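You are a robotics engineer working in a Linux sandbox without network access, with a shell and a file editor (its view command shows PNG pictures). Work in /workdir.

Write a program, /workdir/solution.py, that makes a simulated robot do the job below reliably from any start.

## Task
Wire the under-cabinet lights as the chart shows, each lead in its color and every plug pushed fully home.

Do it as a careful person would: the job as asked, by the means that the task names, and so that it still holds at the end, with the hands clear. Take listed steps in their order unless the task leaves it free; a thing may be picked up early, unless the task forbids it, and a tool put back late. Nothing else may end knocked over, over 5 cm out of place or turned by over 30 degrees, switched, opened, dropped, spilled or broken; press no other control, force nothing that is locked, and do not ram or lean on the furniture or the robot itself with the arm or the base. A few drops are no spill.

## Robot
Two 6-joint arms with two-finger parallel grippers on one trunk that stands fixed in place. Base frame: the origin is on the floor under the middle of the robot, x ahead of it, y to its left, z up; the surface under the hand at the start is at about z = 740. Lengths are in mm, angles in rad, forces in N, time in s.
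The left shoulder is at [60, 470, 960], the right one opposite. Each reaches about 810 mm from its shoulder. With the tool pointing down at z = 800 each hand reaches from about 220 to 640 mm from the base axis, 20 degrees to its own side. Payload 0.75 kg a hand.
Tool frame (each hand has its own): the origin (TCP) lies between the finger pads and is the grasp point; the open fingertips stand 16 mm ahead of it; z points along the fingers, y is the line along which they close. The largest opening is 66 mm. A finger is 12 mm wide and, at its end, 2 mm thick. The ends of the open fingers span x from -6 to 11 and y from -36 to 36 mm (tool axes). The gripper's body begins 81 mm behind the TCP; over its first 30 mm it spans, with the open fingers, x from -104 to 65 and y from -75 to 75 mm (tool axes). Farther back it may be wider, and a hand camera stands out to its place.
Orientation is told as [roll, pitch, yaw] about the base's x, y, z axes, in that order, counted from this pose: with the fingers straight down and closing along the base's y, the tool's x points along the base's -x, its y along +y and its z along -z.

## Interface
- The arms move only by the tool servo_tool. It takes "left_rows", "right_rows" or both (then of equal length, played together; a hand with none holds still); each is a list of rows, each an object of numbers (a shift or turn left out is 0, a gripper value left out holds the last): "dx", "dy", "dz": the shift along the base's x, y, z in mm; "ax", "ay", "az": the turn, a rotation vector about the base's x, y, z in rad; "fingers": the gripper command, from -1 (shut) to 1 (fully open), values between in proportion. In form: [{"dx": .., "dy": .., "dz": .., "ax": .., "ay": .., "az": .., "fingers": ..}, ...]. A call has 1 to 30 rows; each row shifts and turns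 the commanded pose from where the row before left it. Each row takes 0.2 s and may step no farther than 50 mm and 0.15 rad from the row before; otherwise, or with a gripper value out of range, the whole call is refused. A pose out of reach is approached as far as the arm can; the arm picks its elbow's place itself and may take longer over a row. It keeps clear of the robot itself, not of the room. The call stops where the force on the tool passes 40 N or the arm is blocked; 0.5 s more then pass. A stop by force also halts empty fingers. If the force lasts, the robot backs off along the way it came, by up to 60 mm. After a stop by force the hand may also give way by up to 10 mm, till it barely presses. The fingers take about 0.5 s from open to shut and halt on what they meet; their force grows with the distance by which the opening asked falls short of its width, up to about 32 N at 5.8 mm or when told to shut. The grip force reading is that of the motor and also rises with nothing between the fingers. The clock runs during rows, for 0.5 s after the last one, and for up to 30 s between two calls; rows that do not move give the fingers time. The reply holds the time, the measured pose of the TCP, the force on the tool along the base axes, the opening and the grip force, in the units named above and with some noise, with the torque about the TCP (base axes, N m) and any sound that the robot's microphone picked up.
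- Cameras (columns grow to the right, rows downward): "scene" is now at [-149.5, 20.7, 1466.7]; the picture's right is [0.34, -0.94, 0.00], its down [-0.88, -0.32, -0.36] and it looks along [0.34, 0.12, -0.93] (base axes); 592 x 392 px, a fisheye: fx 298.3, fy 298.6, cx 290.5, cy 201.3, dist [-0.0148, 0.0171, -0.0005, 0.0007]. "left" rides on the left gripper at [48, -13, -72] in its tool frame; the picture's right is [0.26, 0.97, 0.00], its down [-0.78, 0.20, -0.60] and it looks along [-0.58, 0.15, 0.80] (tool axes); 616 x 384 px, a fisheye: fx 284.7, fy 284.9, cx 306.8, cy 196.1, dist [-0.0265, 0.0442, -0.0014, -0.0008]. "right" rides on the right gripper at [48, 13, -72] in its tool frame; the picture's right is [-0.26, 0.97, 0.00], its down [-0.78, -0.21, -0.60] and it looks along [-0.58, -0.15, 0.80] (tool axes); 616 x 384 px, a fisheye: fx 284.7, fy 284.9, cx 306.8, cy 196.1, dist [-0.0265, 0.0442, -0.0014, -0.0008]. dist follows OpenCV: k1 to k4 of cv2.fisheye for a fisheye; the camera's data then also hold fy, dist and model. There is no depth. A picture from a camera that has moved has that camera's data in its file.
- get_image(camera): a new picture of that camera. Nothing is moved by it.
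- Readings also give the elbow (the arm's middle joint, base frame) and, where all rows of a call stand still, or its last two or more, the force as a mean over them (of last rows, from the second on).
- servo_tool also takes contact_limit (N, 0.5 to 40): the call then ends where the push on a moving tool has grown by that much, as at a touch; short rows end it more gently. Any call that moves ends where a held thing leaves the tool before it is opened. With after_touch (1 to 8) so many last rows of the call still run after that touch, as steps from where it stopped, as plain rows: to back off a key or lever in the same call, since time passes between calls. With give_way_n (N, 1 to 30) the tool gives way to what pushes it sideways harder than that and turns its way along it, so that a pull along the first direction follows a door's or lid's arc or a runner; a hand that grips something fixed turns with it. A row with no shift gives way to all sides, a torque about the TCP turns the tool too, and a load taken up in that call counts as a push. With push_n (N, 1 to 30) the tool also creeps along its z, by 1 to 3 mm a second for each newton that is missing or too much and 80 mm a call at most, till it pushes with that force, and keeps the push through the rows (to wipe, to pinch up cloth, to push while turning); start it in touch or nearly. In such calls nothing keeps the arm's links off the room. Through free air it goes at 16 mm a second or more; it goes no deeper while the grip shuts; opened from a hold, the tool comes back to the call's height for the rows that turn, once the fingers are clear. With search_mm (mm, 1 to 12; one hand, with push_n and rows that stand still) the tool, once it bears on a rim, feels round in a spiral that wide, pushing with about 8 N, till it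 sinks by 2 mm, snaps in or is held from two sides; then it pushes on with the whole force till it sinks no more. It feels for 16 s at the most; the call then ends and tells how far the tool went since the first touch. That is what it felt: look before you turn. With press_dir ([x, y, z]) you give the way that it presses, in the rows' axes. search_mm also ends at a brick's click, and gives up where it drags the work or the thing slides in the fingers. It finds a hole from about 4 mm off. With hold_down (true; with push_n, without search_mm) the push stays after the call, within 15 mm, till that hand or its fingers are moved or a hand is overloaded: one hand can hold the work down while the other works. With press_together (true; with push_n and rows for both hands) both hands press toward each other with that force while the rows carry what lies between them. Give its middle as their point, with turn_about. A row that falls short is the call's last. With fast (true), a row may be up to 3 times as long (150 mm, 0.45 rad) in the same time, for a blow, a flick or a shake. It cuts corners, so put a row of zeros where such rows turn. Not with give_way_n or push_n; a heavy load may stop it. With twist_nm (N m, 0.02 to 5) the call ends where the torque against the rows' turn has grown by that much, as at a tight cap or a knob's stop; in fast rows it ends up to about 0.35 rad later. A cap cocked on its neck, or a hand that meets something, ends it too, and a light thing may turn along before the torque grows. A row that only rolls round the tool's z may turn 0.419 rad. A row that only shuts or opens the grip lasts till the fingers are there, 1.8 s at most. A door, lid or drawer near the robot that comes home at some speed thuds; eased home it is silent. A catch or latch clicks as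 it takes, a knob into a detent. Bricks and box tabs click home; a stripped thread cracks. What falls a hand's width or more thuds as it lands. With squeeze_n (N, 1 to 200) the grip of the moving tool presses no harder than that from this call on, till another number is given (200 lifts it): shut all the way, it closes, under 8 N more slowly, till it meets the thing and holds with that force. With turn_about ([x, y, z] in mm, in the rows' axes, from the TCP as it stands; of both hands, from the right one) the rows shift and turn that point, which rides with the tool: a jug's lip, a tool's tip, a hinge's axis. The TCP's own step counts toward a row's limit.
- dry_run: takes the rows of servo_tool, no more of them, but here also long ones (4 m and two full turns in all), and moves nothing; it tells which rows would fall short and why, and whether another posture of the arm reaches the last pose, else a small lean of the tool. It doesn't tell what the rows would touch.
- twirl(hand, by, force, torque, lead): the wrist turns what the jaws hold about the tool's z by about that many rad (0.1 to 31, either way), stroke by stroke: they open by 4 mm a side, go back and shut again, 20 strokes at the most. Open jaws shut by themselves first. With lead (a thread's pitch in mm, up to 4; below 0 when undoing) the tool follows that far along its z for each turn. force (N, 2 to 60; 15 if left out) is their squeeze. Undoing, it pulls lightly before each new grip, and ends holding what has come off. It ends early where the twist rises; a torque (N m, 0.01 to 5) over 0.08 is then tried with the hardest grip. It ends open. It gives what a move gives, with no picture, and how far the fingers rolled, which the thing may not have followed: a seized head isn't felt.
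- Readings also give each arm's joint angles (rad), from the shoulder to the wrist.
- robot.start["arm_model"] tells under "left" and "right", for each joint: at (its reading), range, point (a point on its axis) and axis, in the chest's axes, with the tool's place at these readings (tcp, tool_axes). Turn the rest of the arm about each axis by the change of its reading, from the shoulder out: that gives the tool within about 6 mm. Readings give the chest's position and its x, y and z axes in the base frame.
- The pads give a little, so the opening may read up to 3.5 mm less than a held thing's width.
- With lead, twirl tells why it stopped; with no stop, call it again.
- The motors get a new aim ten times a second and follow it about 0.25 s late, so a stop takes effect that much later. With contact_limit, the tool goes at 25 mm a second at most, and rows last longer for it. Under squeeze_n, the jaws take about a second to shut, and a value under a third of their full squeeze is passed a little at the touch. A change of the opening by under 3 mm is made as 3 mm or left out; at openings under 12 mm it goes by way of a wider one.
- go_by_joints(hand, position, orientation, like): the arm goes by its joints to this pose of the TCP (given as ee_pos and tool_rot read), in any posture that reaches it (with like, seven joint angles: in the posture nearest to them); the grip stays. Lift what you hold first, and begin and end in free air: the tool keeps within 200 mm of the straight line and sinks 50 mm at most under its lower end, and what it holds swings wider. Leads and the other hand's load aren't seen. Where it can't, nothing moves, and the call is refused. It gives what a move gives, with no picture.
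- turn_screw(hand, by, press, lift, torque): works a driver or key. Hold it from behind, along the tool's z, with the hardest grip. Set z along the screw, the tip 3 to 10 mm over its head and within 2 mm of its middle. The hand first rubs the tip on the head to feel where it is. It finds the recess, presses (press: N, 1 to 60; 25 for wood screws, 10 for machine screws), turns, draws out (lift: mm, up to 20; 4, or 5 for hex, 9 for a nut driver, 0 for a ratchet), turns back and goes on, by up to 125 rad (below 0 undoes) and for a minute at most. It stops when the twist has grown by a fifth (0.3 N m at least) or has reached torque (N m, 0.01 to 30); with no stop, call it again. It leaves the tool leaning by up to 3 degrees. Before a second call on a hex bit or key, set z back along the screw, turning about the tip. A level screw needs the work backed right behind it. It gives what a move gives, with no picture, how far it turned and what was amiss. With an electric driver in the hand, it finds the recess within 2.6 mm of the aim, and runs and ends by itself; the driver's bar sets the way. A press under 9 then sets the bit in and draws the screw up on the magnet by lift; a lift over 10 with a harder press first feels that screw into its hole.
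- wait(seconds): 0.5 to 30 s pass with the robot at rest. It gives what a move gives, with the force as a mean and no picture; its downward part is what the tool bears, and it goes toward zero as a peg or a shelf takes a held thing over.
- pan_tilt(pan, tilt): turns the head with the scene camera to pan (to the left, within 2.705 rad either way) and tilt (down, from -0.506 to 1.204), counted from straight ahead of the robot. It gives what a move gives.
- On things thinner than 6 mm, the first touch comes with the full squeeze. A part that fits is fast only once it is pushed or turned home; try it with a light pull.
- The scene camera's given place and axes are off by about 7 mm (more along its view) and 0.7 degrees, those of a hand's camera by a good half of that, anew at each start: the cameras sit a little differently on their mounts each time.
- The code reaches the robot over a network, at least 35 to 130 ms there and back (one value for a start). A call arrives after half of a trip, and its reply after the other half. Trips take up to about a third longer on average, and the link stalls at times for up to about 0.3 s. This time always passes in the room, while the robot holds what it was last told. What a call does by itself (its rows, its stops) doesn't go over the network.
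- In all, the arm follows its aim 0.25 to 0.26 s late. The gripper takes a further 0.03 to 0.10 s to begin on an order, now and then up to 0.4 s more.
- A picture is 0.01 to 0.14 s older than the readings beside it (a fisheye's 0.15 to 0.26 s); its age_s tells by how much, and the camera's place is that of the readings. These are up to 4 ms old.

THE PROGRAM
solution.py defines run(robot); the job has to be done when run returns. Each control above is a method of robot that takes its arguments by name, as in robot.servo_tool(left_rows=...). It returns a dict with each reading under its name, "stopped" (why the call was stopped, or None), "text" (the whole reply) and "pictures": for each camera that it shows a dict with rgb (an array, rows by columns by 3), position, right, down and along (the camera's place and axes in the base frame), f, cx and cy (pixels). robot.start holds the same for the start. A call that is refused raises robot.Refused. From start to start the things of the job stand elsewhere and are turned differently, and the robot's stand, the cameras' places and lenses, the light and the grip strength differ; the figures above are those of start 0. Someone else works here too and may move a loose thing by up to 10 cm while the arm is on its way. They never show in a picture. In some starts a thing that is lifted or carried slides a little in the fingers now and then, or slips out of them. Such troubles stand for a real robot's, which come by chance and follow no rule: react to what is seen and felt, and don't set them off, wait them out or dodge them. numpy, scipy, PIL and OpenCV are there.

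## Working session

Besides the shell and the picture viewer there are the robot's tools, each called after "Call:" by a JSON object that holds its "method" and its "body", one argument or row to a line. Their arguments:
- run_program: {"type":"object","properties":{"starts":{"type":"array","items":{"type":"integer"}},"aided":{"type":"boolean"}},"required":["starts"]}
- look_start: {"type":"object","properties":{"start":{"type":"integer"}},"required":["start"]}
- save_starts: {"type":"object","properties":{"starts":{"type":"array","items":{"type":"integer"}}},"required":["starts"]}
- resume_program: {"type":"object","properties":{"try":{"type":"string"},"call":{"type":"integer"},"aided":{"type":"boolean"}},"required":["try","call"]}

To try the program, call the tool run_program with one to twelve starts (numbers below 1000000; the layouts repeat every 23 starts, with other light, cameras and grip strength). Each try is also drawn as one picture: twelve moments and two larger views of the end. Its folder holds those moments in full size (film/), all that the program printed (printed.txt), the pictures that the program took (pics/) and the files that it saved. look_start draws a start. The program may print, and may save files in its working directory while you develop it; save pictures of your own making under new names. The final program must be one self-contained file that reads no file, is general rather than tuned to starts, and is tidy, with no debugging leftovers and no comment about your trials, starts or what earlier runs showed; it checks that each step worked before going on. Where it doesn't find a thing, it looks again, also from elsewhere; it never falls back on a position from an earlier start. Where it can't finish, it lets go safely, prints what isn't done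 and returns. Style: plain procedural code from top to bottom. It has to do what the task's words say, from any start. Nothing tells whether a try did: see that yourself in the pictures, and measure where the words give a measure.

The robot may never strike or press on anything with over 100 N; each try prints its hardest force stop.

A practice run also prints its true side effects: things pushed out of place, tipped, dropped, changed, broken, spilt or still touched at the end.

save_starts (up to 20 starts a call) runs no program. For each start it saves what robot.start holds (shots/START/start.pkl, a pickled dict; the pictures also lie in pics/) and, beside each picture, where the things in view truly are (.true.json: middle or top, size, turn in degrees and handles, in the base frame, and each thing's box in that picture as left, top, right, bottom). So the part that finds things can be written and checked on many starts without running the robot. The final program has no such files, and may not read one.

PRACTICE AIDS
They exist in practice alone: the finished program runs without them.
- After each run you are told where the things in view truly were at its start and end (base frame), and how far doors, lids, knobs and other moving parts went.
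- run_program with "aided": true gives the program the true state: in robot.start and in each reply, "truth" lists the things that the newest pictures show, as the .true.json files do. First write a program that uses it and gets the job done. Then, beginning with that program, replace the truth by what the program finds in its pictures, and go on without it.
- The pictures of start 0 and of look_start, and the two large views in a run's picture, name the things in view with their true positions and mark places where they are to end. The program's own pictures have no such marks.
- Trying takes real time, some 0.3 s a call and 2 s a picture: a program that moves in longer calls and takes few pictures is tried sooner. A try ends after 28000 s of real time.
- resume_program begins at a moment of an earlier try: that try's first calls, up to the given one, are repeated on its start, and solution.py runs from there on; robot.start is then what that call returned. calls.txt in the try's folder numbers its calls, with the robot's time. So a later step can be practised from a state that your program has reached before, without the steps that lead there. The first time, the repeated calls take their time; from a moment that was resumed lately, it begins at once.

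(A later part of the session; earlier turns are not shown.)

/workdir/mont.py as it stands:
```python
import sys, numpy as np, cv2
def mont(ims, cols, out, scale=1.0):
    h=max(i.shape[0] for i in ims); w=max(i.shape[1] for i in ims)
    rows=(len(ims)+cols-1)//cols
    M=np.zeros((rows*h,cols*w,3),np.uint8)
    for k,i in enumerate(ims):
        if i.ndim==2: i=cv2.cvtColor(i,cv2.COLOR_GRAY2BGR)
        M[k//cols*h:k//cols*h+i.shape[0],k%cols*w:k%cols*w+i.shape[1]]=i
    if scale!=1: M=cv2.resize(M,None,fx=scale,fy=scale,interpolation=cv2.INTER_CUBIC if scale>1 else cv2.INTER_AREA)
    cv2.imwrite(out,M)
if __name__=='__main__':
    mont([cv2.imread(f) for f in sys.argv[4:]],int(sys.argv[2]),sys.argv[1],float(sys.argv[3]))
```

View /workdir/v/a.png

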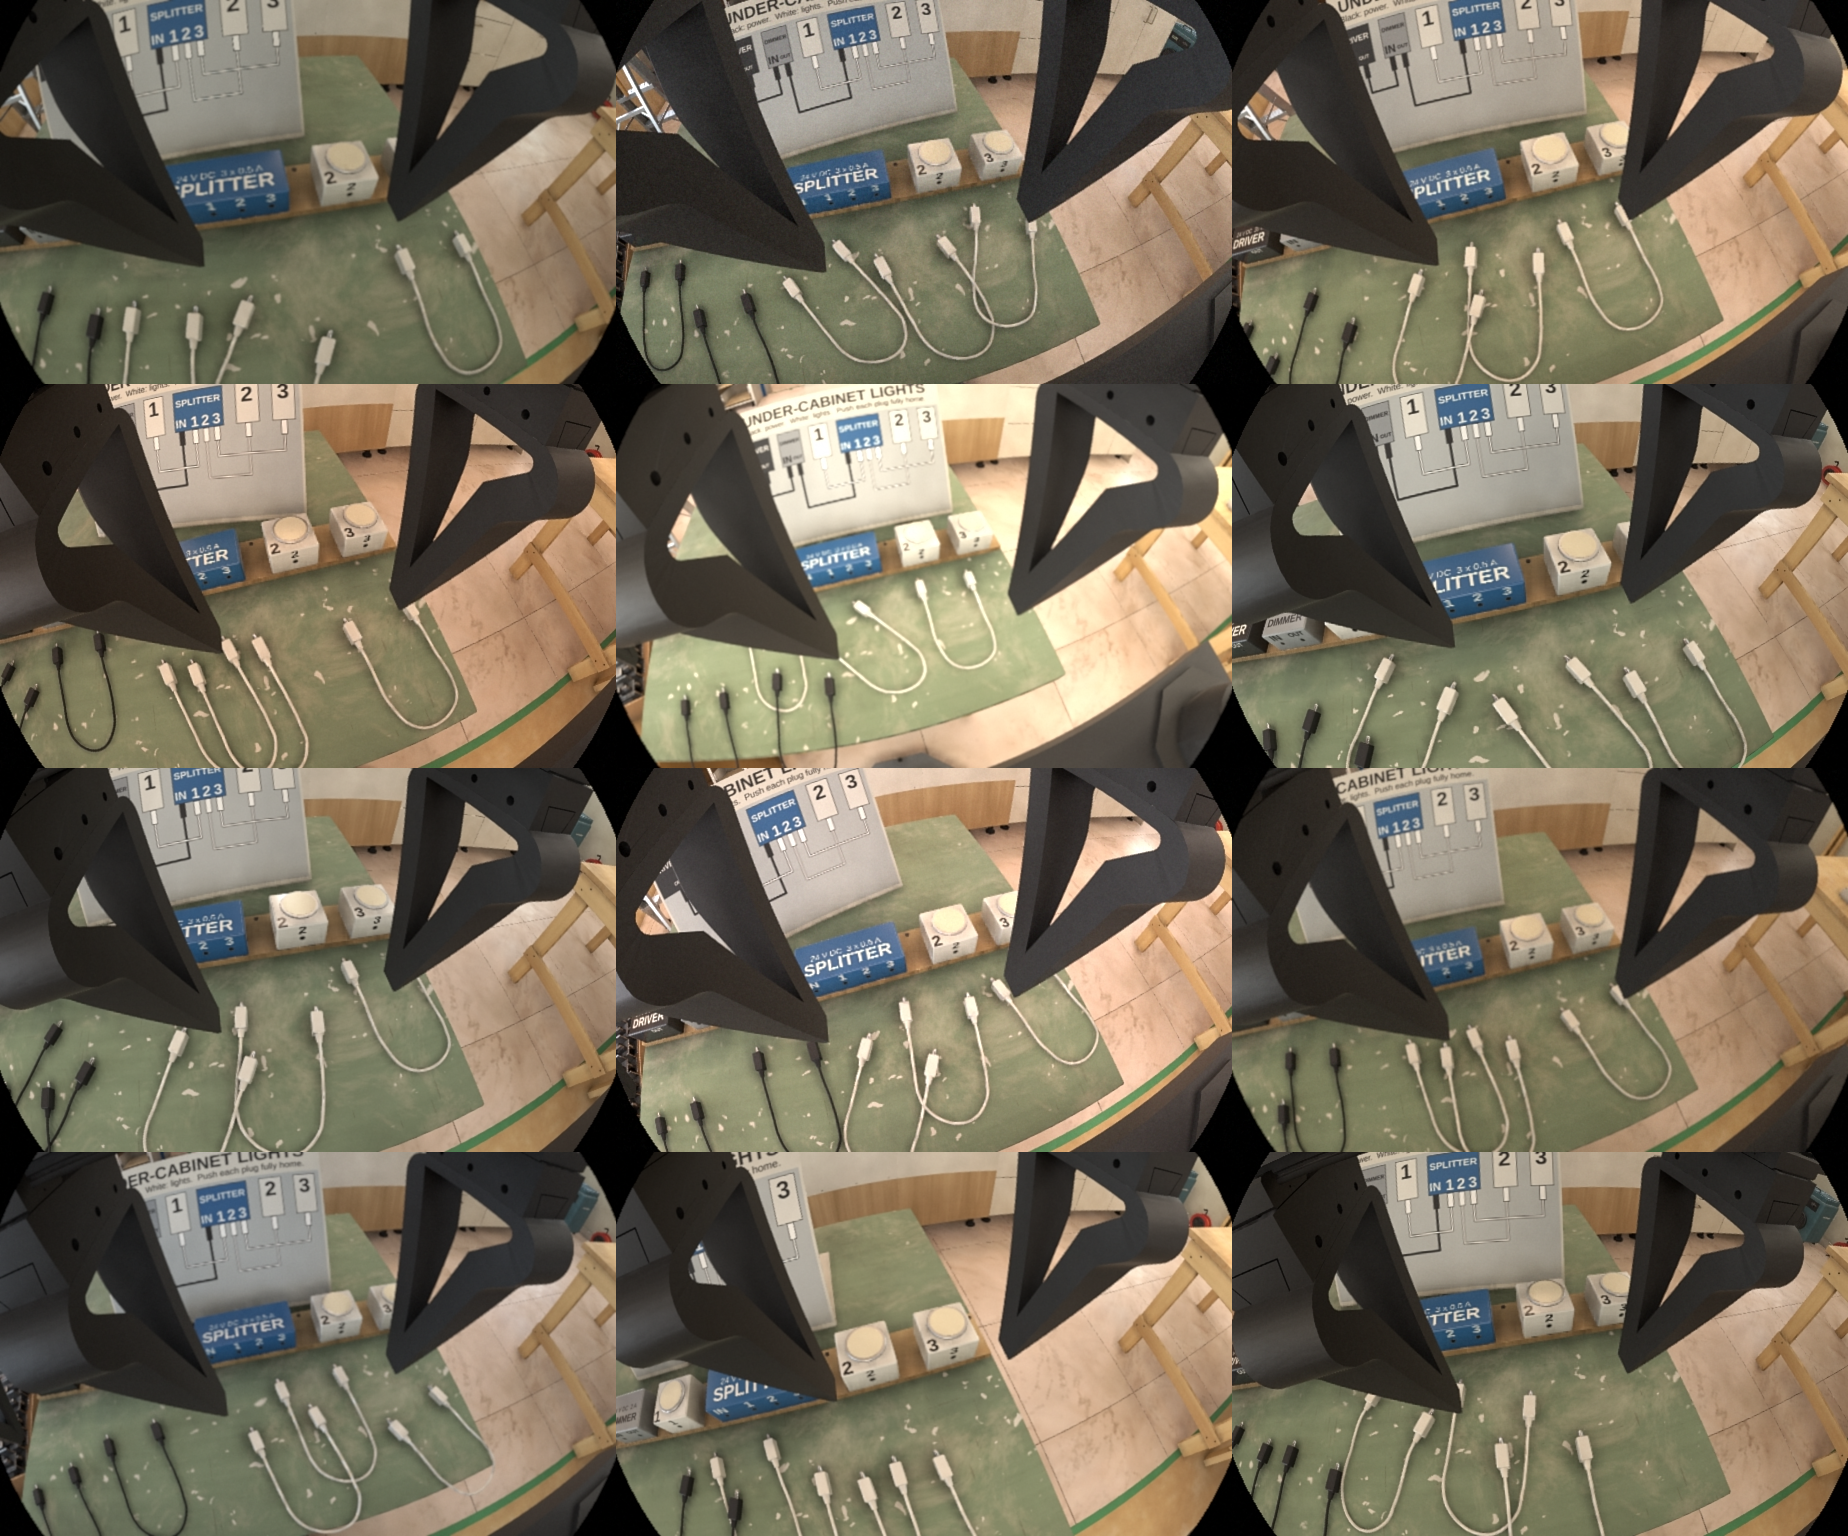

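View /workdir/v/b.png

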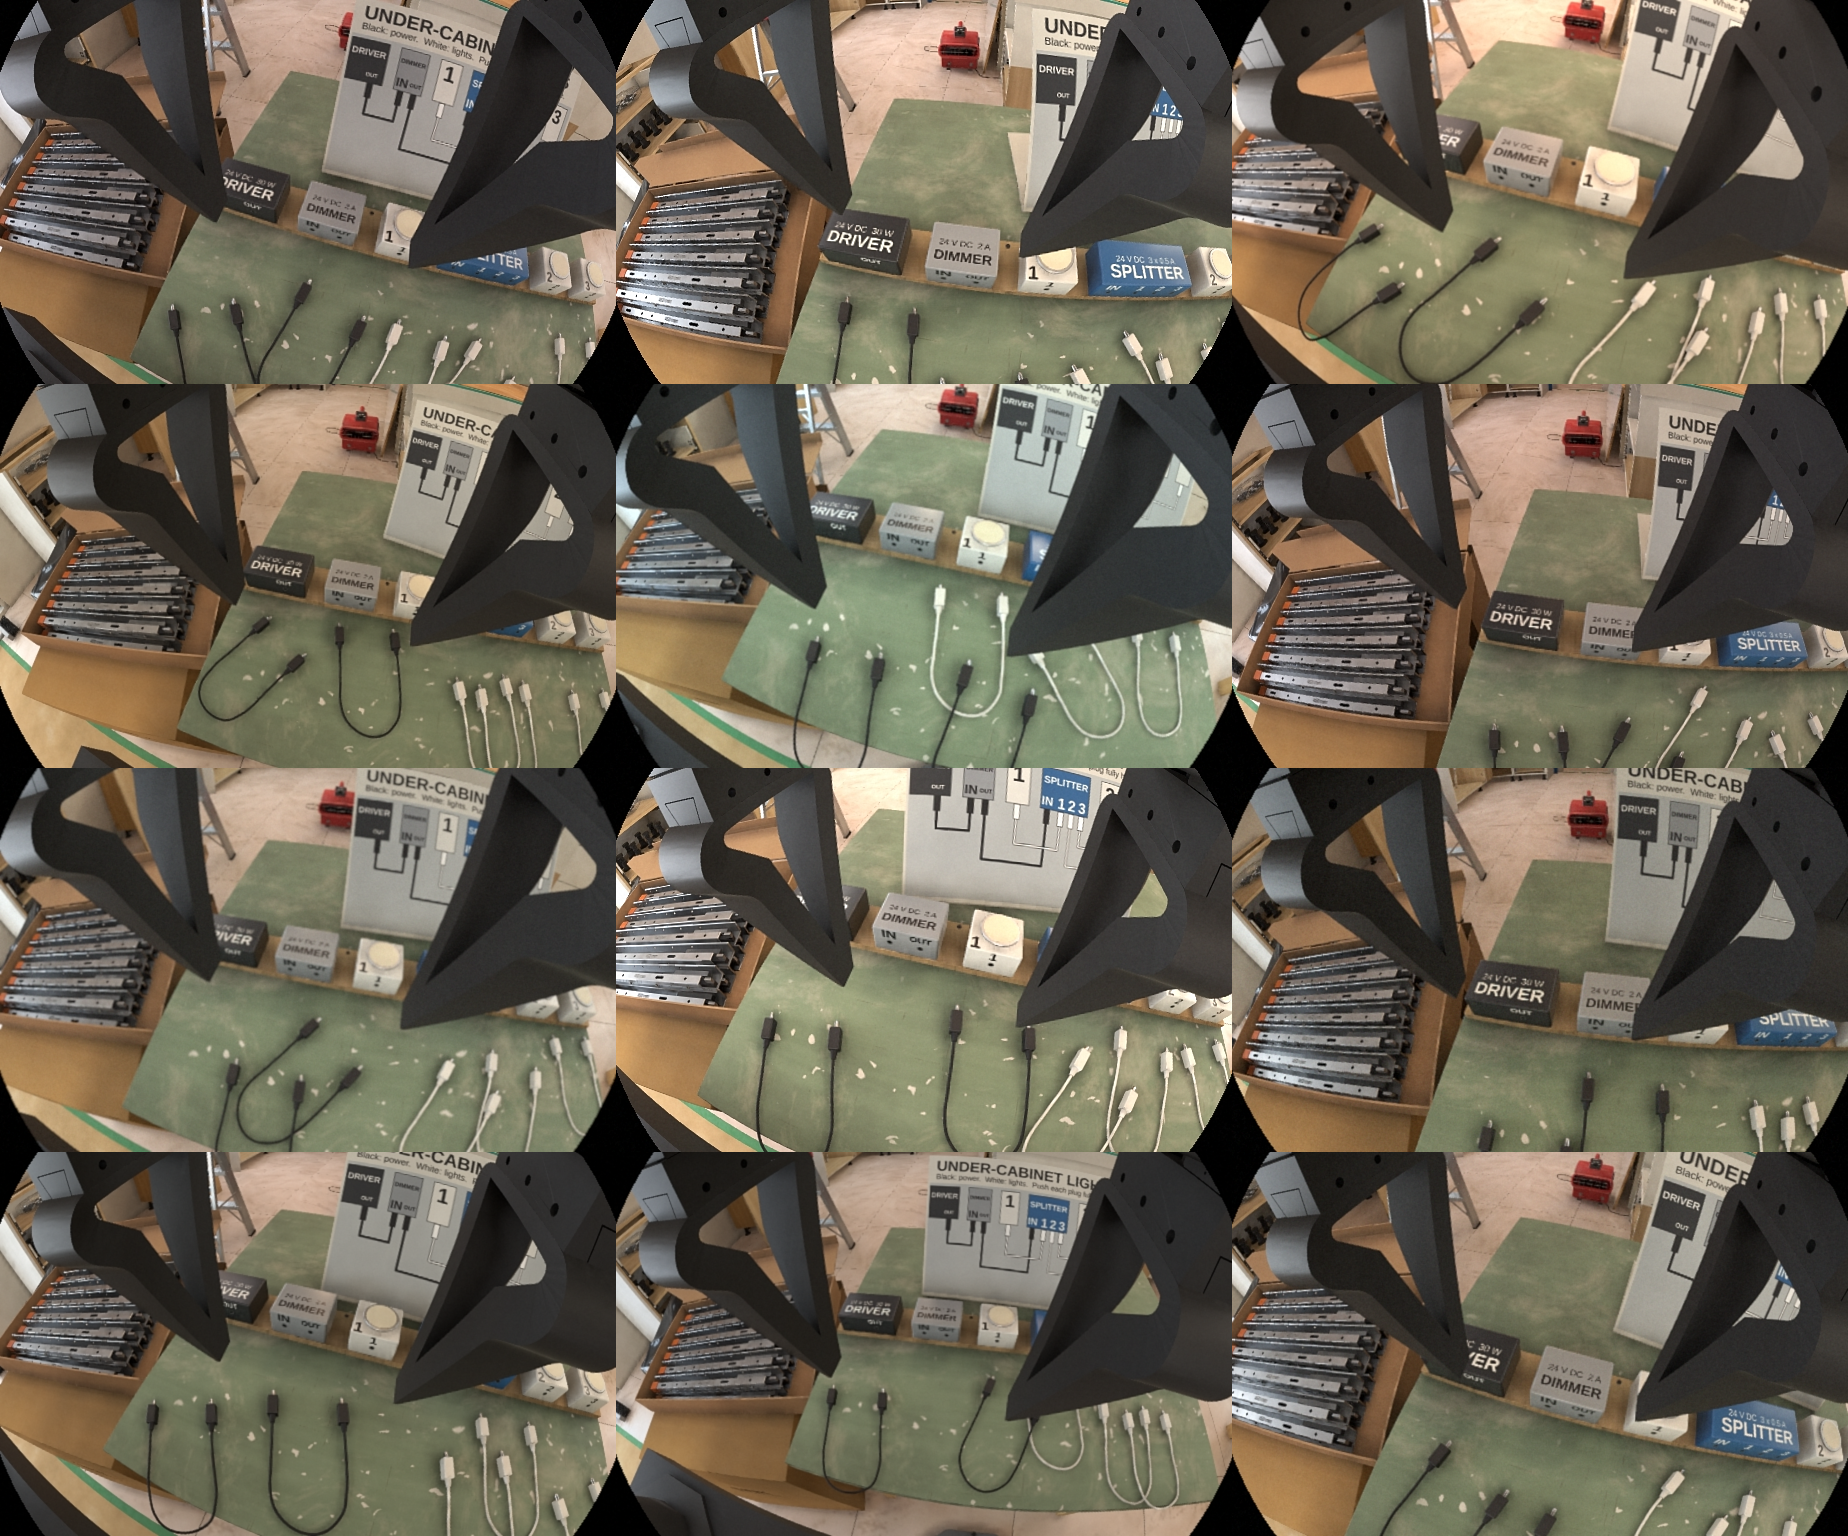

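```bash
cd /workdir; python3 - <<'E'
import json
for i in range(23):
    t=json.load(open(f'shots/{i}/pics/000_scene.true.json'))['things']
    s=''
    for o in t:
        if 'plug' in o['name']: s+=f" {o['name'][0]}({o['centre'][0]:.0f},{o['centre'][1]:.0f},{o['yaw']+90:.0f})"
        if 'chart' in o['name']: s+=f" C{o['centre'][:2]} {o['yaw']+90}"
    print(i,s)
E
cat > solution.py <<'E'
import numpy as np, pickle, time, os
from scipy.spatial.transform import Rotation as Rot
R0=np.diag([-1.,1,-1])
def rmat(rpy): return Rot.from_euler('xyz',rpy).as_matrix()@R0
def run(robot):
    print(os.getcwd(), os.listdir('.'))
    log=[]
    st={'r':robot.start}
    def call(name,**k):
        r=getattr(robot,name)(**k); st['r']=r if 'left_ee_pos' in r else st['r']
        log.append((name,k,r)); return r
    def move(h,p,rpy,f=None,**k):
        r=st['r']; p0=np.array(r[h+'_ee_pos']); Ra=rmat(r[h+'_tool_rot'])
        d=np.array(p)-p0; w=Rot.from_matrix(rmat(rpy)@Ra.T).as_rotvec()
        n=int(max(np.linalg.norm(d)/30,np.linalg.norm(w)/0.1))+1
        rows=[dict(dx=d[0]/n,dy=d[1]/n,dz=d[2]/n,ax=w[0]/n,ay=w[1]/n,az=w[2]/n) for _ in range(n)]
        if f is not None:
            for q in rows:q['fingers']=f
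        r=call('servo_tool',**{h+'_rows':rows},**k)
        print(h,p,rpy,'->',r[h+'_ee_pos'],r[h+'_tool_rot'],r[h+'_contact_force'],r['stopped'],list(r['pictures']),r['clock'])
        return r
    r=move('left',[350,330,950],[0,0,0]); print(r['text']); print(r.keys())
    r=move('left',[350,330,950],[0,0,0])
    r=move('left',[350,330,950],[0,0,0])
    r=move('right',[350,-330,950],[0,0,0])
    r=call('pan_tilt',pan=0,tilt=0.85); print(r['text'],list(r['pictures']))
    r=call('get_image',camera='scene'); print(r['text'],r.keys())
    for y in (280,180,80,0):
        move('left',[400,y,850],[0,0,0]); call('get_image',camera='left')
    for y in (0,80,180,280):
        move('left',[430,y,790],[0,0,0]); call('get_image',camera='left')
    move('left',[350,330,950],[0,0,0])
    for y in (-280,-180,-80,0):
        move('right',[400,y,850],[0,0,0]); call('get_image',camera='right')
    for y in (0,-80,-180,-280):
        move('right',[430,y,790],[0,0,0]); call('get_image',camera='right')
    pickle.dump(log,open('log.pkl','wb'))
E
```

```text
0  b(299,387,33) b(343,308,33) b(403,229,-10) b(373,143,-10) w(380,92,-9) w(368,16,-9) w(375,-40,-28) w(322,-113,-28) w(399,-227,2) w(398,-317,2) C[714.0, 58.0] 2.0
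1  b(424,413,8) b(429,323,8) b(348,270,20) b(365,180,20) w(379,108,32) w(423,30,32) w(387,-23,16) w(396,-115,20) w(433,-173,-16) w(396,-254,-21)
2  b(366,341,-36) b(308,272,-36) b(401,181,-28) b(347,108,-28) w(398,-9,-28) w(352,-87,-28) w(419,-91,-14) w(387,-176,-14) w(418,-222,4) w(419,-312,4)
3  b(474,457,-29) b(424,381,-29) b(488,330,14) b(496,240,14) w(421,82,13) w(437,-7,13) w(429,123,17) w(444,34,16) w(427,-124,8) w(434,-214,8)
4  b(356,302,7) b(360,212,7) b(379,105,-5) b(357,16,-5) w(481,161,8) w(490,72,8) w(429,21,39) w(477,-55,39) w(491,-165,-1) w(484,-255,-1)
5  b(345,460,15) b(361,371,15) b(384,293,-20) b(340,213,-20) w(439,179,-30) w(391,104,-30) w(367,48,22) w(392,-39,22) w(356,-96,8) w(363,-185,8) C[747.0, 63.0] 0.0
6  b(371,331,5) b(371,241,5) b(462,245,-31) b(403,176,-31) w(431,42,-27) w(388,-37,-27) w(451,-37,-9) w(428,-124,-9) w(491,-184,6) w(495,-274,6)
7  b(337,311,16) b(355,222,16) b(415,92,7) b(412,1,7) w(396,-74,-29) w(350,-151,-29) w(433,-138,-8) w(411,-226,-8) w(421,-275,15) w(439,-363,15) C[726.0, 26.0] 11.0
8  b(386,344,3) b(384,254,3) b(468,243,5) b(462,152,5) w(427,-26,-3) w(415,-116,-2) w(444,22,6) w(445,-69,8) w(435,-203,13) w(450,-292,13)
9  b(348,326,28) b(383,243,28) b(425,170,20) b(442,81,20) w(403,-70,12) w(420,-159,15) w(471,-120,9) w(476,-211,9) w(369,-265,24) w(400,-349,24)
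10  b(399,332,10) b(408,242,10) b(460,70,-16) b(421,-12,-16) w(478,13,9) w(489,-76,9) w(434,-138,0) w(424,-228,0) w(415,-188,4) w(416,-278,4)
11  b(445,448,-16) b(413,364,-16) b(408,307,-13) b(374,222,-13) w(489,167,-32) w(438,93,-32) w(472,49,-13) w(440,-36,-15) w(386,6,-3) w(377,-84,-4) C[762.0, 66.0] -6.0
12  b(359,411,30) b(398,329,30) b(338,180,12) b(342,89,12) w(408,36,19) w(431,-51,20) w(409,-16,7) w(405,-106,3) w(441,-165,-35) w(377,-229,-39)
13  b(401,353,6) b(403,263,6) b(447,191,16) b(458,101,16) w(431,48,-17) w(395,-36,-14) w(396,10,1) w(397,-83,0) w(464,-100,-5) w(450,-189,-5)
14  b(421,378,15) b(437,289,15) b(419,216,10) b(421,125,10) w(427,44,-23) w(388,-38,-23) w(449,-72,11) w(457,-162,12) w(444,-117,10) w(454,-207,10)
15  b(354,469,14) b(369,380,14) b(478,387,3) b(468,296,3) w(444,160,9) w(441,71,7) w(449,120,-14) w(415,35,-14) w(370,-92,2) w(368,-182,2)
16  b(400,376,8) b(406,286,8) b(420,192,-24) b(370,116,-24) w(444,112,9) w(453,23,8) w(447,57,-6) w(427,-32,-6) w(396,-113,-4) w(384,-203,-4) C[750.0, 75.0] 5.0
17  b(458,467,13) b(467,376,13) b(435,299,-32) b(395,230,-34) w(480,172,-8) w(463,84,-8) w(484,30,0) w(474,-60,0) w(384,-90,-19) w(350,-174,-19)
18  b(401,312,-19) b(365,229,-19) b(390,178,30) b(423,93,31) w(375,14,26) w(411,-69,26) w(338,-100,25) w(367,-186,25) w(329,-268,13) w(345,-357,13) C[706.0, -71.0] 0.0
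19  b(340,240,4) b(339,150,4) b(474,182,-22) b(427,104,-22) w(418,-6,-13) w(394,-93,-13) w(496,-33,-13) w(467,-119,-13) w(363,-145,12) w(377,-234,12) C[738.0, -141.0] -2.0
20  b(442,389,1) b(437,299,1) b(382,225,14) b(390,135,14) w(362,68,-3) w(354,-21,-3) w(355,28,11) w(363,-62,11) w(406,-223,-36) w(349,-293,-36)
21  b(384,345,15) b(402,257,17) b(468,286,11) b(470,195,9) w(411,142,27) w(450,60,28) w(430,8,-29) w(377,-65,-29) w(443,-174,18) w(467,-261,18)
22  b(482,276,-11) b(458,189,-11) b(379,195,4) b(370,105,4) w(409,1,2) w(407,-90,1) w(492,12,2) w(485,-78,1) w(383,-182,1) w(379,-272,1) C[772.0, -37.0] -3.0
```

Call:
{"method": "run_program", "body": {
  "starts": [0],
  "aided": true
}}

```text
start 0: the program ran to its end; ended at 35 s after 39 calls; force stops 0; side effects: none; picture: runs/004_start0/film.png
truly, at the start (base frame, mm): black lead middle [235.0, 291.0, 743.0]; black plug middle [299.0, 387.0, 747.0], turned -57.0 degrees; black plug middle [343.0, 308.0, 747.0], turned -57.0 degrees; black lead middle [288.0, 206.0, 743.0]; black plug middle [403.0, 229.0, 747.0], turned -100.0 degrees; black plug middle [373.0, 143.0, 747.0], turned -100.0 degrees; white lead middle [273.0, 70.0, 743.0]; white plug middle [380.0, 92.0, 747.0], turned -99.0 degrees; white plug middle [368.0, 16.0, 747.0], turned -99.0 degrees; white lead middle [261.0, -27.0, 743.0]; white plug middle [375.0, -40.0, 747.0], turned -118.0 degrees; white plug middle [322.0, -113.0, 747.0], turned -118.0 degrees; white lead middle [295.0, -276.0, 743.0]; white plug middle [399.0, -227.0, 747.0], turned -88.0 degrees; white plug middle [398.0, -317.0, 747.0], turned -88.0 degrees; wiring chart middle [714.0, 58.0, 873.0], turned -88.0 degrees
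truly, at the end (base frame, mm): black lead middle [235.0, 291.0, 743.0]; black plug middle [299.0, 387.0, 747.0], turned -57.0 degrees; black plug middle [343.0, 308.0, 747.0], turned -57.0 degrees; black lead middle [288.0, 206.0, 743.0]; black plug middle [403.0, 229.0, 747.0], turned -100.0 degrees; black plug middle [373.0, 143.0, 747.0], turned -100.0 degrees; white lead middle [273.0, 70.0, 743.0]; white plug middle [380.0, 92.0, 747.0], turned -99.0 degrees; white plug middle [368.0, 16.0, 747.0], turned -99.0 degrees; white lead middle [261.0, -27.0, 743.0]; white plug middle [375.0, -40.0, 747.0], turned -118.0 degrees; white plug middle [322.0, -113.0, 747.0], turned -118.0 degrees; white lead middle [295.0, -276.0, 743.0]; white plug middle [399.0, -227.0, 747.0], turned -88.0 degrees; white plug middle [398.0, -317.0, 747.0], turned -88.0 degrees; wiring chart middle [714.0, 58.0, 873.0], turned -88.0 degrees
.0
left_finger_force: 0.0
left_joint angles: [0.45, -0.056, 0.0, 2.012, -0.002, 1.18, 0.459]
left_elbow: [98.9, 451.0, 1263.1]
right_ee_pos: [349.6, -329.0, 951.2]
right_tool_rot: [0.002, 0.014, -0.002]
right_contact_force: [10.8, 5.6, 0.0]
right_torque: [-0.15, 0.26, 0.01]
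right_width: 66.0
right_finger_force: 0.0
right_joint angles: [0.449, -0.044, 0.0, 1.995, 0.009, 1.204, 0.445]
right_elbow: [102.0, -449.9, 1261.9]
chest position: [-0.1, 0.0, 960.0]
chest axes: [[1.0, 0.0, 0.0], [0.0, 1.0, 0.0], [0.0, 0.0, 1.0]]
head pan, tilt: [0.002, 0.852] []
taken dict_keys(['stopped', 'text', 'taken', 'truth', 'pictures'])
left [400, 280, 850] [0, 0, 0] -> [394.1, 283.7, 858.5] [-0.007, -0.014, -0.003] [-7.4, 4.9, 1.3] None [] 9.1
left [400, 180, 850] [0, 0, 0] -> [403.4, 180.1, 846.3] [-0.004, -0.005, 0.004] [-8.1, 7.5, 1.2] None [] 10.8
left [400, 80, 850] [0, 0, 0] -> [400.9, 80.6, 846.4] [0.0, -0.004, -0.002] [-9.1, 11.6, 0.5] None [] 12.6
left [400, 0, 850] [0, 0, 0] -> [402.0, -0.8, 848.3] [0.007, 0.005, 0.0] [-12.7, 18.1, -1.5] None [] 13.9
left [430, 0, 790] [0, 0, 0] -> [427.3, 0.3, 792.6] [0.01, 0.005, 0.002] [-12.8, 16.3, 2.2] None [] 15.3
left [430, 80, 790] [0, 0, 0] -> [424.6, 83.2, 771.9] [0.016, 0.014, -0.002] [11.4, -13.0, -4.4] None [] 16.7
left [430, 180, 790] [0, 0, 0] -> [430.1, 176.9, 792.6] [-0.007, 0.007, -0.002] [10.0, -10.4, -4.5] None [] 18.5
left [430, 280, 790] [0, 0, 0] -> [430.8, 278.0, 797.0] [-0.014, 0.002, 0.002] [10.6, -5.5, -4.8] None [] 20.1
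left [350, 330, 950] [0, 0, 0] -> [359.0, 326.7, 956.5] [-0.012, -0.016, -0.005] [9.1, -4.8, -0.7] None [] 22.2
right [400, -280, 850] [0, 0, 0] -> [394.0, -284.4, 853.7] [0.005, -0.014, 0.005] [-9.2, -5.6, 1.8] None [] 23.9
right [400, -180, 850] [0, 0, 0] -> [403.1, -179.5, 850.3] [0.003, -0.007, -0.002] [-9.2, -8.8, 0.3] None [] 25.5
right [400, -80, 850] [0, 0, 0] -> [400.9, -80.9, 848.3] [-0.001, 0.0, 0.003] [-10.0, -12.8, 0.1] None [] 27.2
right [400, 0, 850] [0, 0, 0] -> [402.7, 1.6, 848.9] [-0.003, 0.002, 0.0] [-15.0, -21.2, -1.8] None [] 28.7
right [430, 0, 790] [0, 0, 0] -> [426.9, -0.1, 789.2] [-0.007, 0.004, -0.002] [-16.2, -20.2, 2.3] None [] 30.1
right [430, -80, 790] [0, 0, 0] -> [429.2, -81.1, 771.8] [-0.022, 0.021, -0.004] [13.8, 14.8, -5.3] None [] 31.5
right [430, -180, 790] [0, 0, 0] -> [428.8, -176.3, 794.9] [0.009, 0.003, 0.003] [11.2, 10.0, -5.0] None [] 33.1
right [430, -280, 790] [0, 0, 0] -> [430.3, -277.8, 795.5] [0.014, 0.0, 0.002] [11.0, 7.0, -6.1] None [] 34.7
```

```bash
cd /workdir; ls runs/004_start0 runs/004_start0/pics | head -60; head -c 2500 runs/004_start0/printed.txt; head -20 runs/004_start0/calls.txt | cut -c1-200
python3 - <<'E'
import pickle,cv2
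from mont import mont
L=pickle.load(open('runs/004_start0/log.pkl','rb'))
ims=[]
for n,k,r in L:
    if n=='get_image' and k['camera']!='scene':
        ims.append(cv2.rotate(r['pictures'][k['camera']]['rgb'][:,:,::-1].copy(),cv2.ROTATE_180))
mont(ims[:8],3,'v/a.png')
mont(ims[8:],3,'v/b.png')
E
```

```text
runs/004_start0:
calls.txt
film
film.png
log.pkl
pics
printed.txt
solution.py

runs/004_start0/pics:
000_left.json
000_left.png
000_right.json
000_right.png
000_scene.json
000_scene.png
007_scene.json
007_scene.png
009_left.json
009_left.png
011_left.json
011_left.png
014_left.json
014_left.png
016_left.json
016_left.png
018_left.json
018_left.png
020_left.json
020_left.png
023_left.json
023_left.png
025_left.json
025_left.png
029_right.json
029_right.png
031_right.json
031_right.png
033_right.json
033_right.png
035_right.json
035_right.png
038_right.json
038_right.png
040_right.json
040_right.png
042_right.json
042_right.png
044_right.json
044_right.png
/workdir/runs/004_start0 ['.link', 'solution.py', 'printed.txt', 'pics']
left [350, 330, 950] [0, 0, 0] -> [349.9, 330.5, 948.1] [0.007, 0.014, -0.005] [9.8, -5.6, 0.9] None [] 1.8
clock: 1.8
left_ee_pos: [349.9, 330.5, 948.1]
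left_tool_rot: [0.007, 0.014, -0.005]
left_contact_force: [9.8, -5.6, 0.9]
left_torque: [0.16, 0.27, -0.04]
left_width: 66.0
left_finger_force: 0.1
left_joint angles: [0.449, -0.038, 0.0, 2.0, 0.0, 1.197, 0.442]
left_elbow: [103.1, 449.0, 1261.8]
right_ee_pos: [344.4, -79.4, 978.2]
right_tool_rot: [-0.009, 0.009, 0.002]
right_contact_force: [-1.6, -2.5, -2.3]
right_torque: [0.06, -0.09, 0.01]
right_width: 66.0
right_finger_force: 0.0
right_joint angles: [0.941, 0.461, 0.0, 1.192, 0.003, 1.503, 0.937]
right_elbow: [170.0, -319.1, 1202.1]
left joints allow a turn about the tool's z of: [3.491, -2.618]
chest position: [-0.1, 0.0, 960.0]
chest axes: [[1.0, 0.0, 0.0], [0.0, 1.0, 0.0], [0.0, 0.0, 1.0]]
head pan, tilt: [0.346, 1.201]
dict_keys(['stopped', 'text', 'clock', 'left_ee_pos', 'left_tool_rot', 'left_contact_force', 'left_torque', 'left_width', 'left_finger_force', 'left_joint angles', 'left_elbow', 'right_ee_pos', 'right_tool_rot', 'right_contact_force', 'right_torque', 'right_width', 'right_finger_force', 'right_joint angles', 'right_elbow', "left joints allow a turn about the tool's z of", 'chest position', 'chest axes', 'head pan, tilt', 'truth', 'pictures'])
left [350, 330, 950] [0, 0, 0] -> [350.0, 330.2, 949.2] [-0.002, 0.007, -0.002] [9.5, -6.2, -0.5] None [] 2.7
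left [350, 330, 950] [0, 0, 0] -> [350.1, 329.9, 950.3] [-0.002, -0.005, 0.009] [11.4, -4.1, 0.3] None [] 3.5
right [350, -330, 950] [0, 0, 0] -> [350.1, -328.2, 951.2] [0.002, 0.014, 0.0] [10.9, 6.0, 1.4] None [] 6.0
clock: 7.3
left_ee_pos: [349.6, 329.9, 950.2]
left_tool_rot: [0.0, -0.005, 0.009]
left_contact_force: [8.3, -3.8, -0.4]
left_torque: [0.07, 0.24, 0.0]
left_width: 66.0
left_finger_force: 0.0
left_joint angles: [0.45, -0.056, 0.0, 2.012, -0.002, 1.18, 0.459]
left_elbow: [98.9, 451.0, 1263.1]
right_ee_pos: [349.6, -329.0, 951.2]
right_tool_rot: [0.002, 0.014, -0.002]
right_contact_force: [10.8, 5.6, 0.0]
right_torque: [-0.15, 0.26, 0.01]
right_width: 66.0
right_finger_force: 0.0
right_joint angles: [0.449, -0.044, 0.0, 1.995, 0.009, 1.204, 0.445]
right_elbow: [102.0, -449.9, 1261.9]
chest position: [-0.1, 0.0, 960.0]
chest axes: [[1.0, 0.0, 0.0], [0.0, 1.0, 0.0], [0.0, 0.0, 1.0]]
head pan, tilt: [0.002, 0.852] []
taken dict_keys(['stopped', 'text', 'tak1 1.8 s servo_tool
2 2.7 s servo_tool
3 3.5 s servo_tool
4 6.0 s servo_tool
5 7.3 s pan_tilt
6 7.5 s get_image
7 9.1 s servo_tool
8 9.4 s get_image
9 10.8 s servo_tool
10 11.0 s get_image
11 12.6 s servo_tool
12 12.7 s get_image
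13 13.9 s servo_tool
14 14.1 s get_image
15 15.3 s servo_tool
16 15.5 s get_image
17 16.7 s servo_tool
18 16.9 s get_image
19 18.5 s servo_tool
20 18.6 s get_image
```

View /workdir/v/a.png

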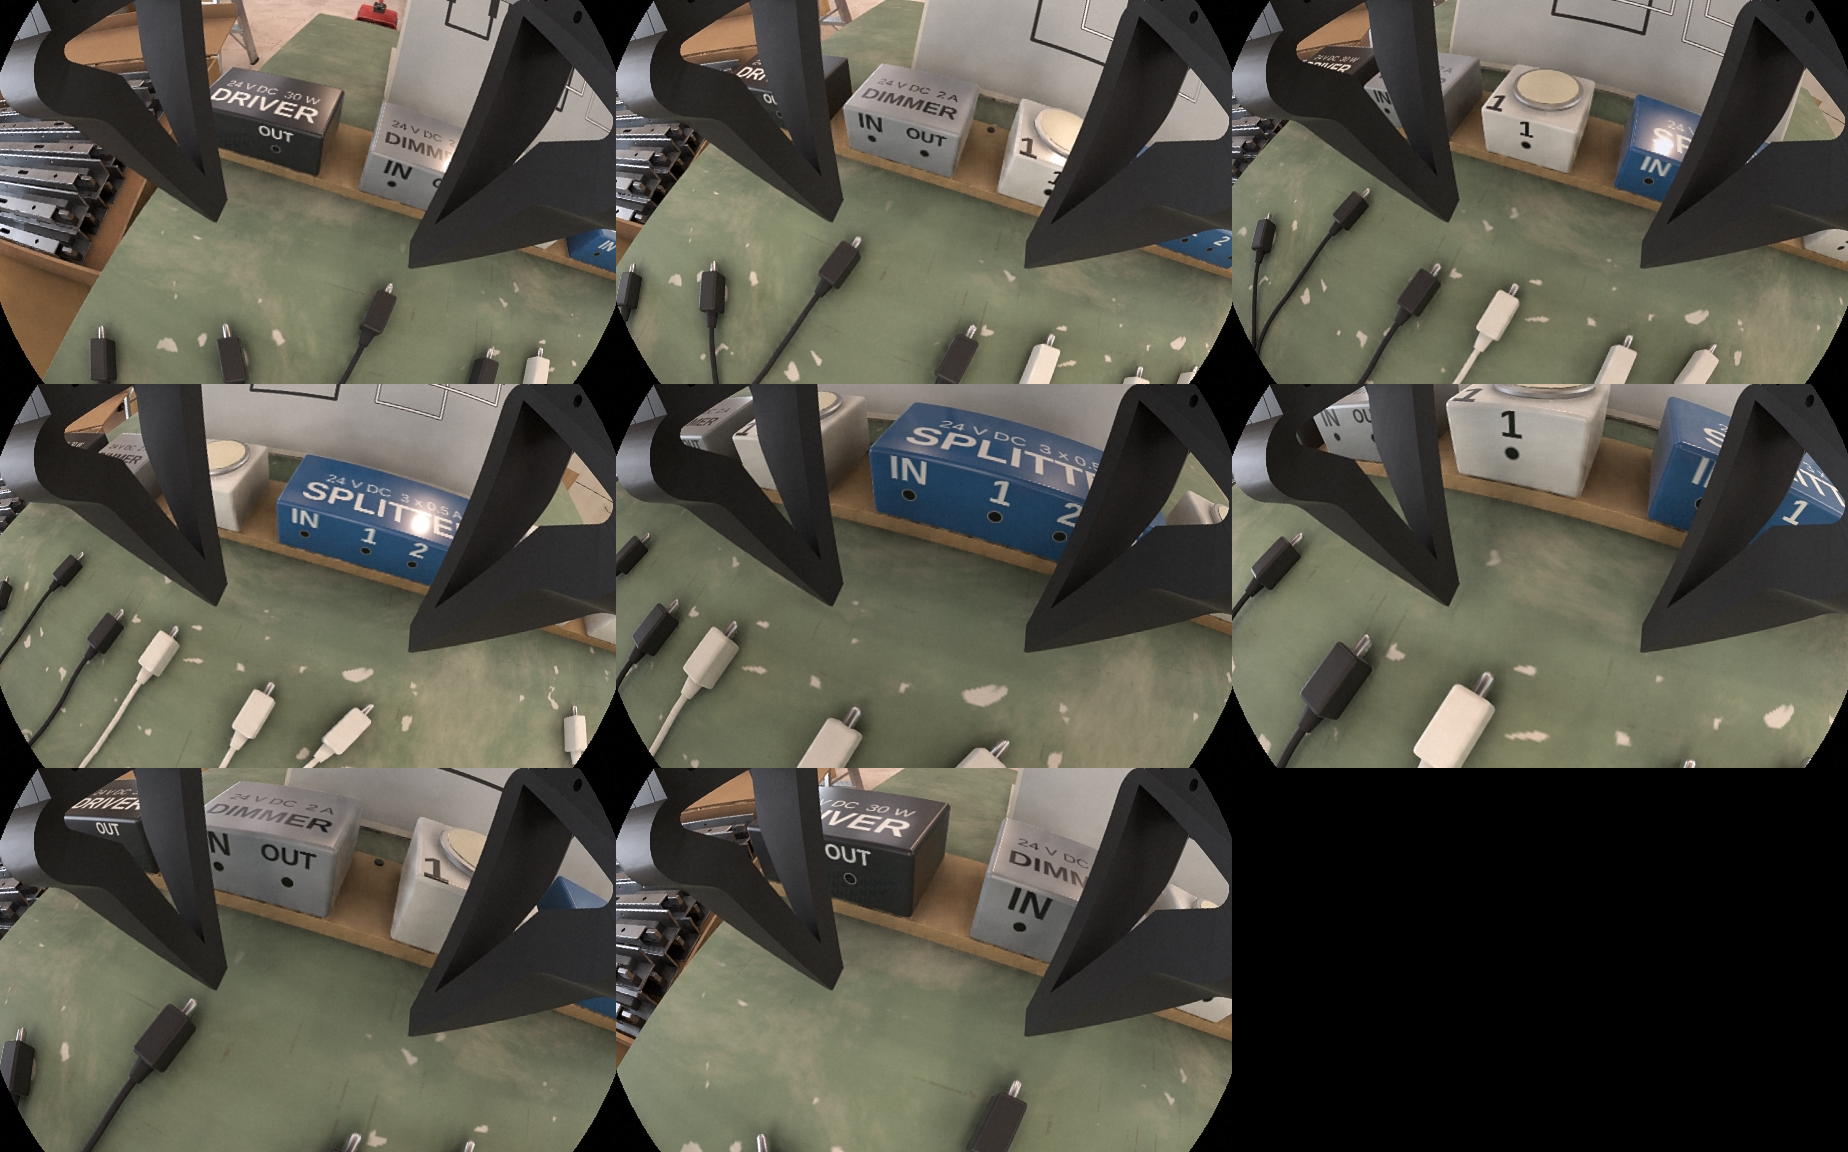

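```bash
cd /workdir; python3 - <<'E'
import pickle,cv2
from mont import mont
L=pickle.load(open('runs/004_start0/log.pkl','rb'))
ims=[]
for n,k,r in L:
    if n=='get_image':
        im=r['pictures'][k['camera']]['rgb'][:,:,::-1].copy()
        if k['camera']!='scene': im=cv2.rotate(im,cv2.ROTATE_180)
        ims.append(im)
z=lambda i,x,y,w=200,h=130,s=4: cv2.resize(ims[i][y:y+h,x:x+w],None,fx=s,fy=s,interpolation=cv2.INTER_CUBIC)
mont([z(5,250,40),z(6,60,240),z(8,170,30),z(0,150,100)],2,'v/a.png')
E
```

```text
(no output)
```

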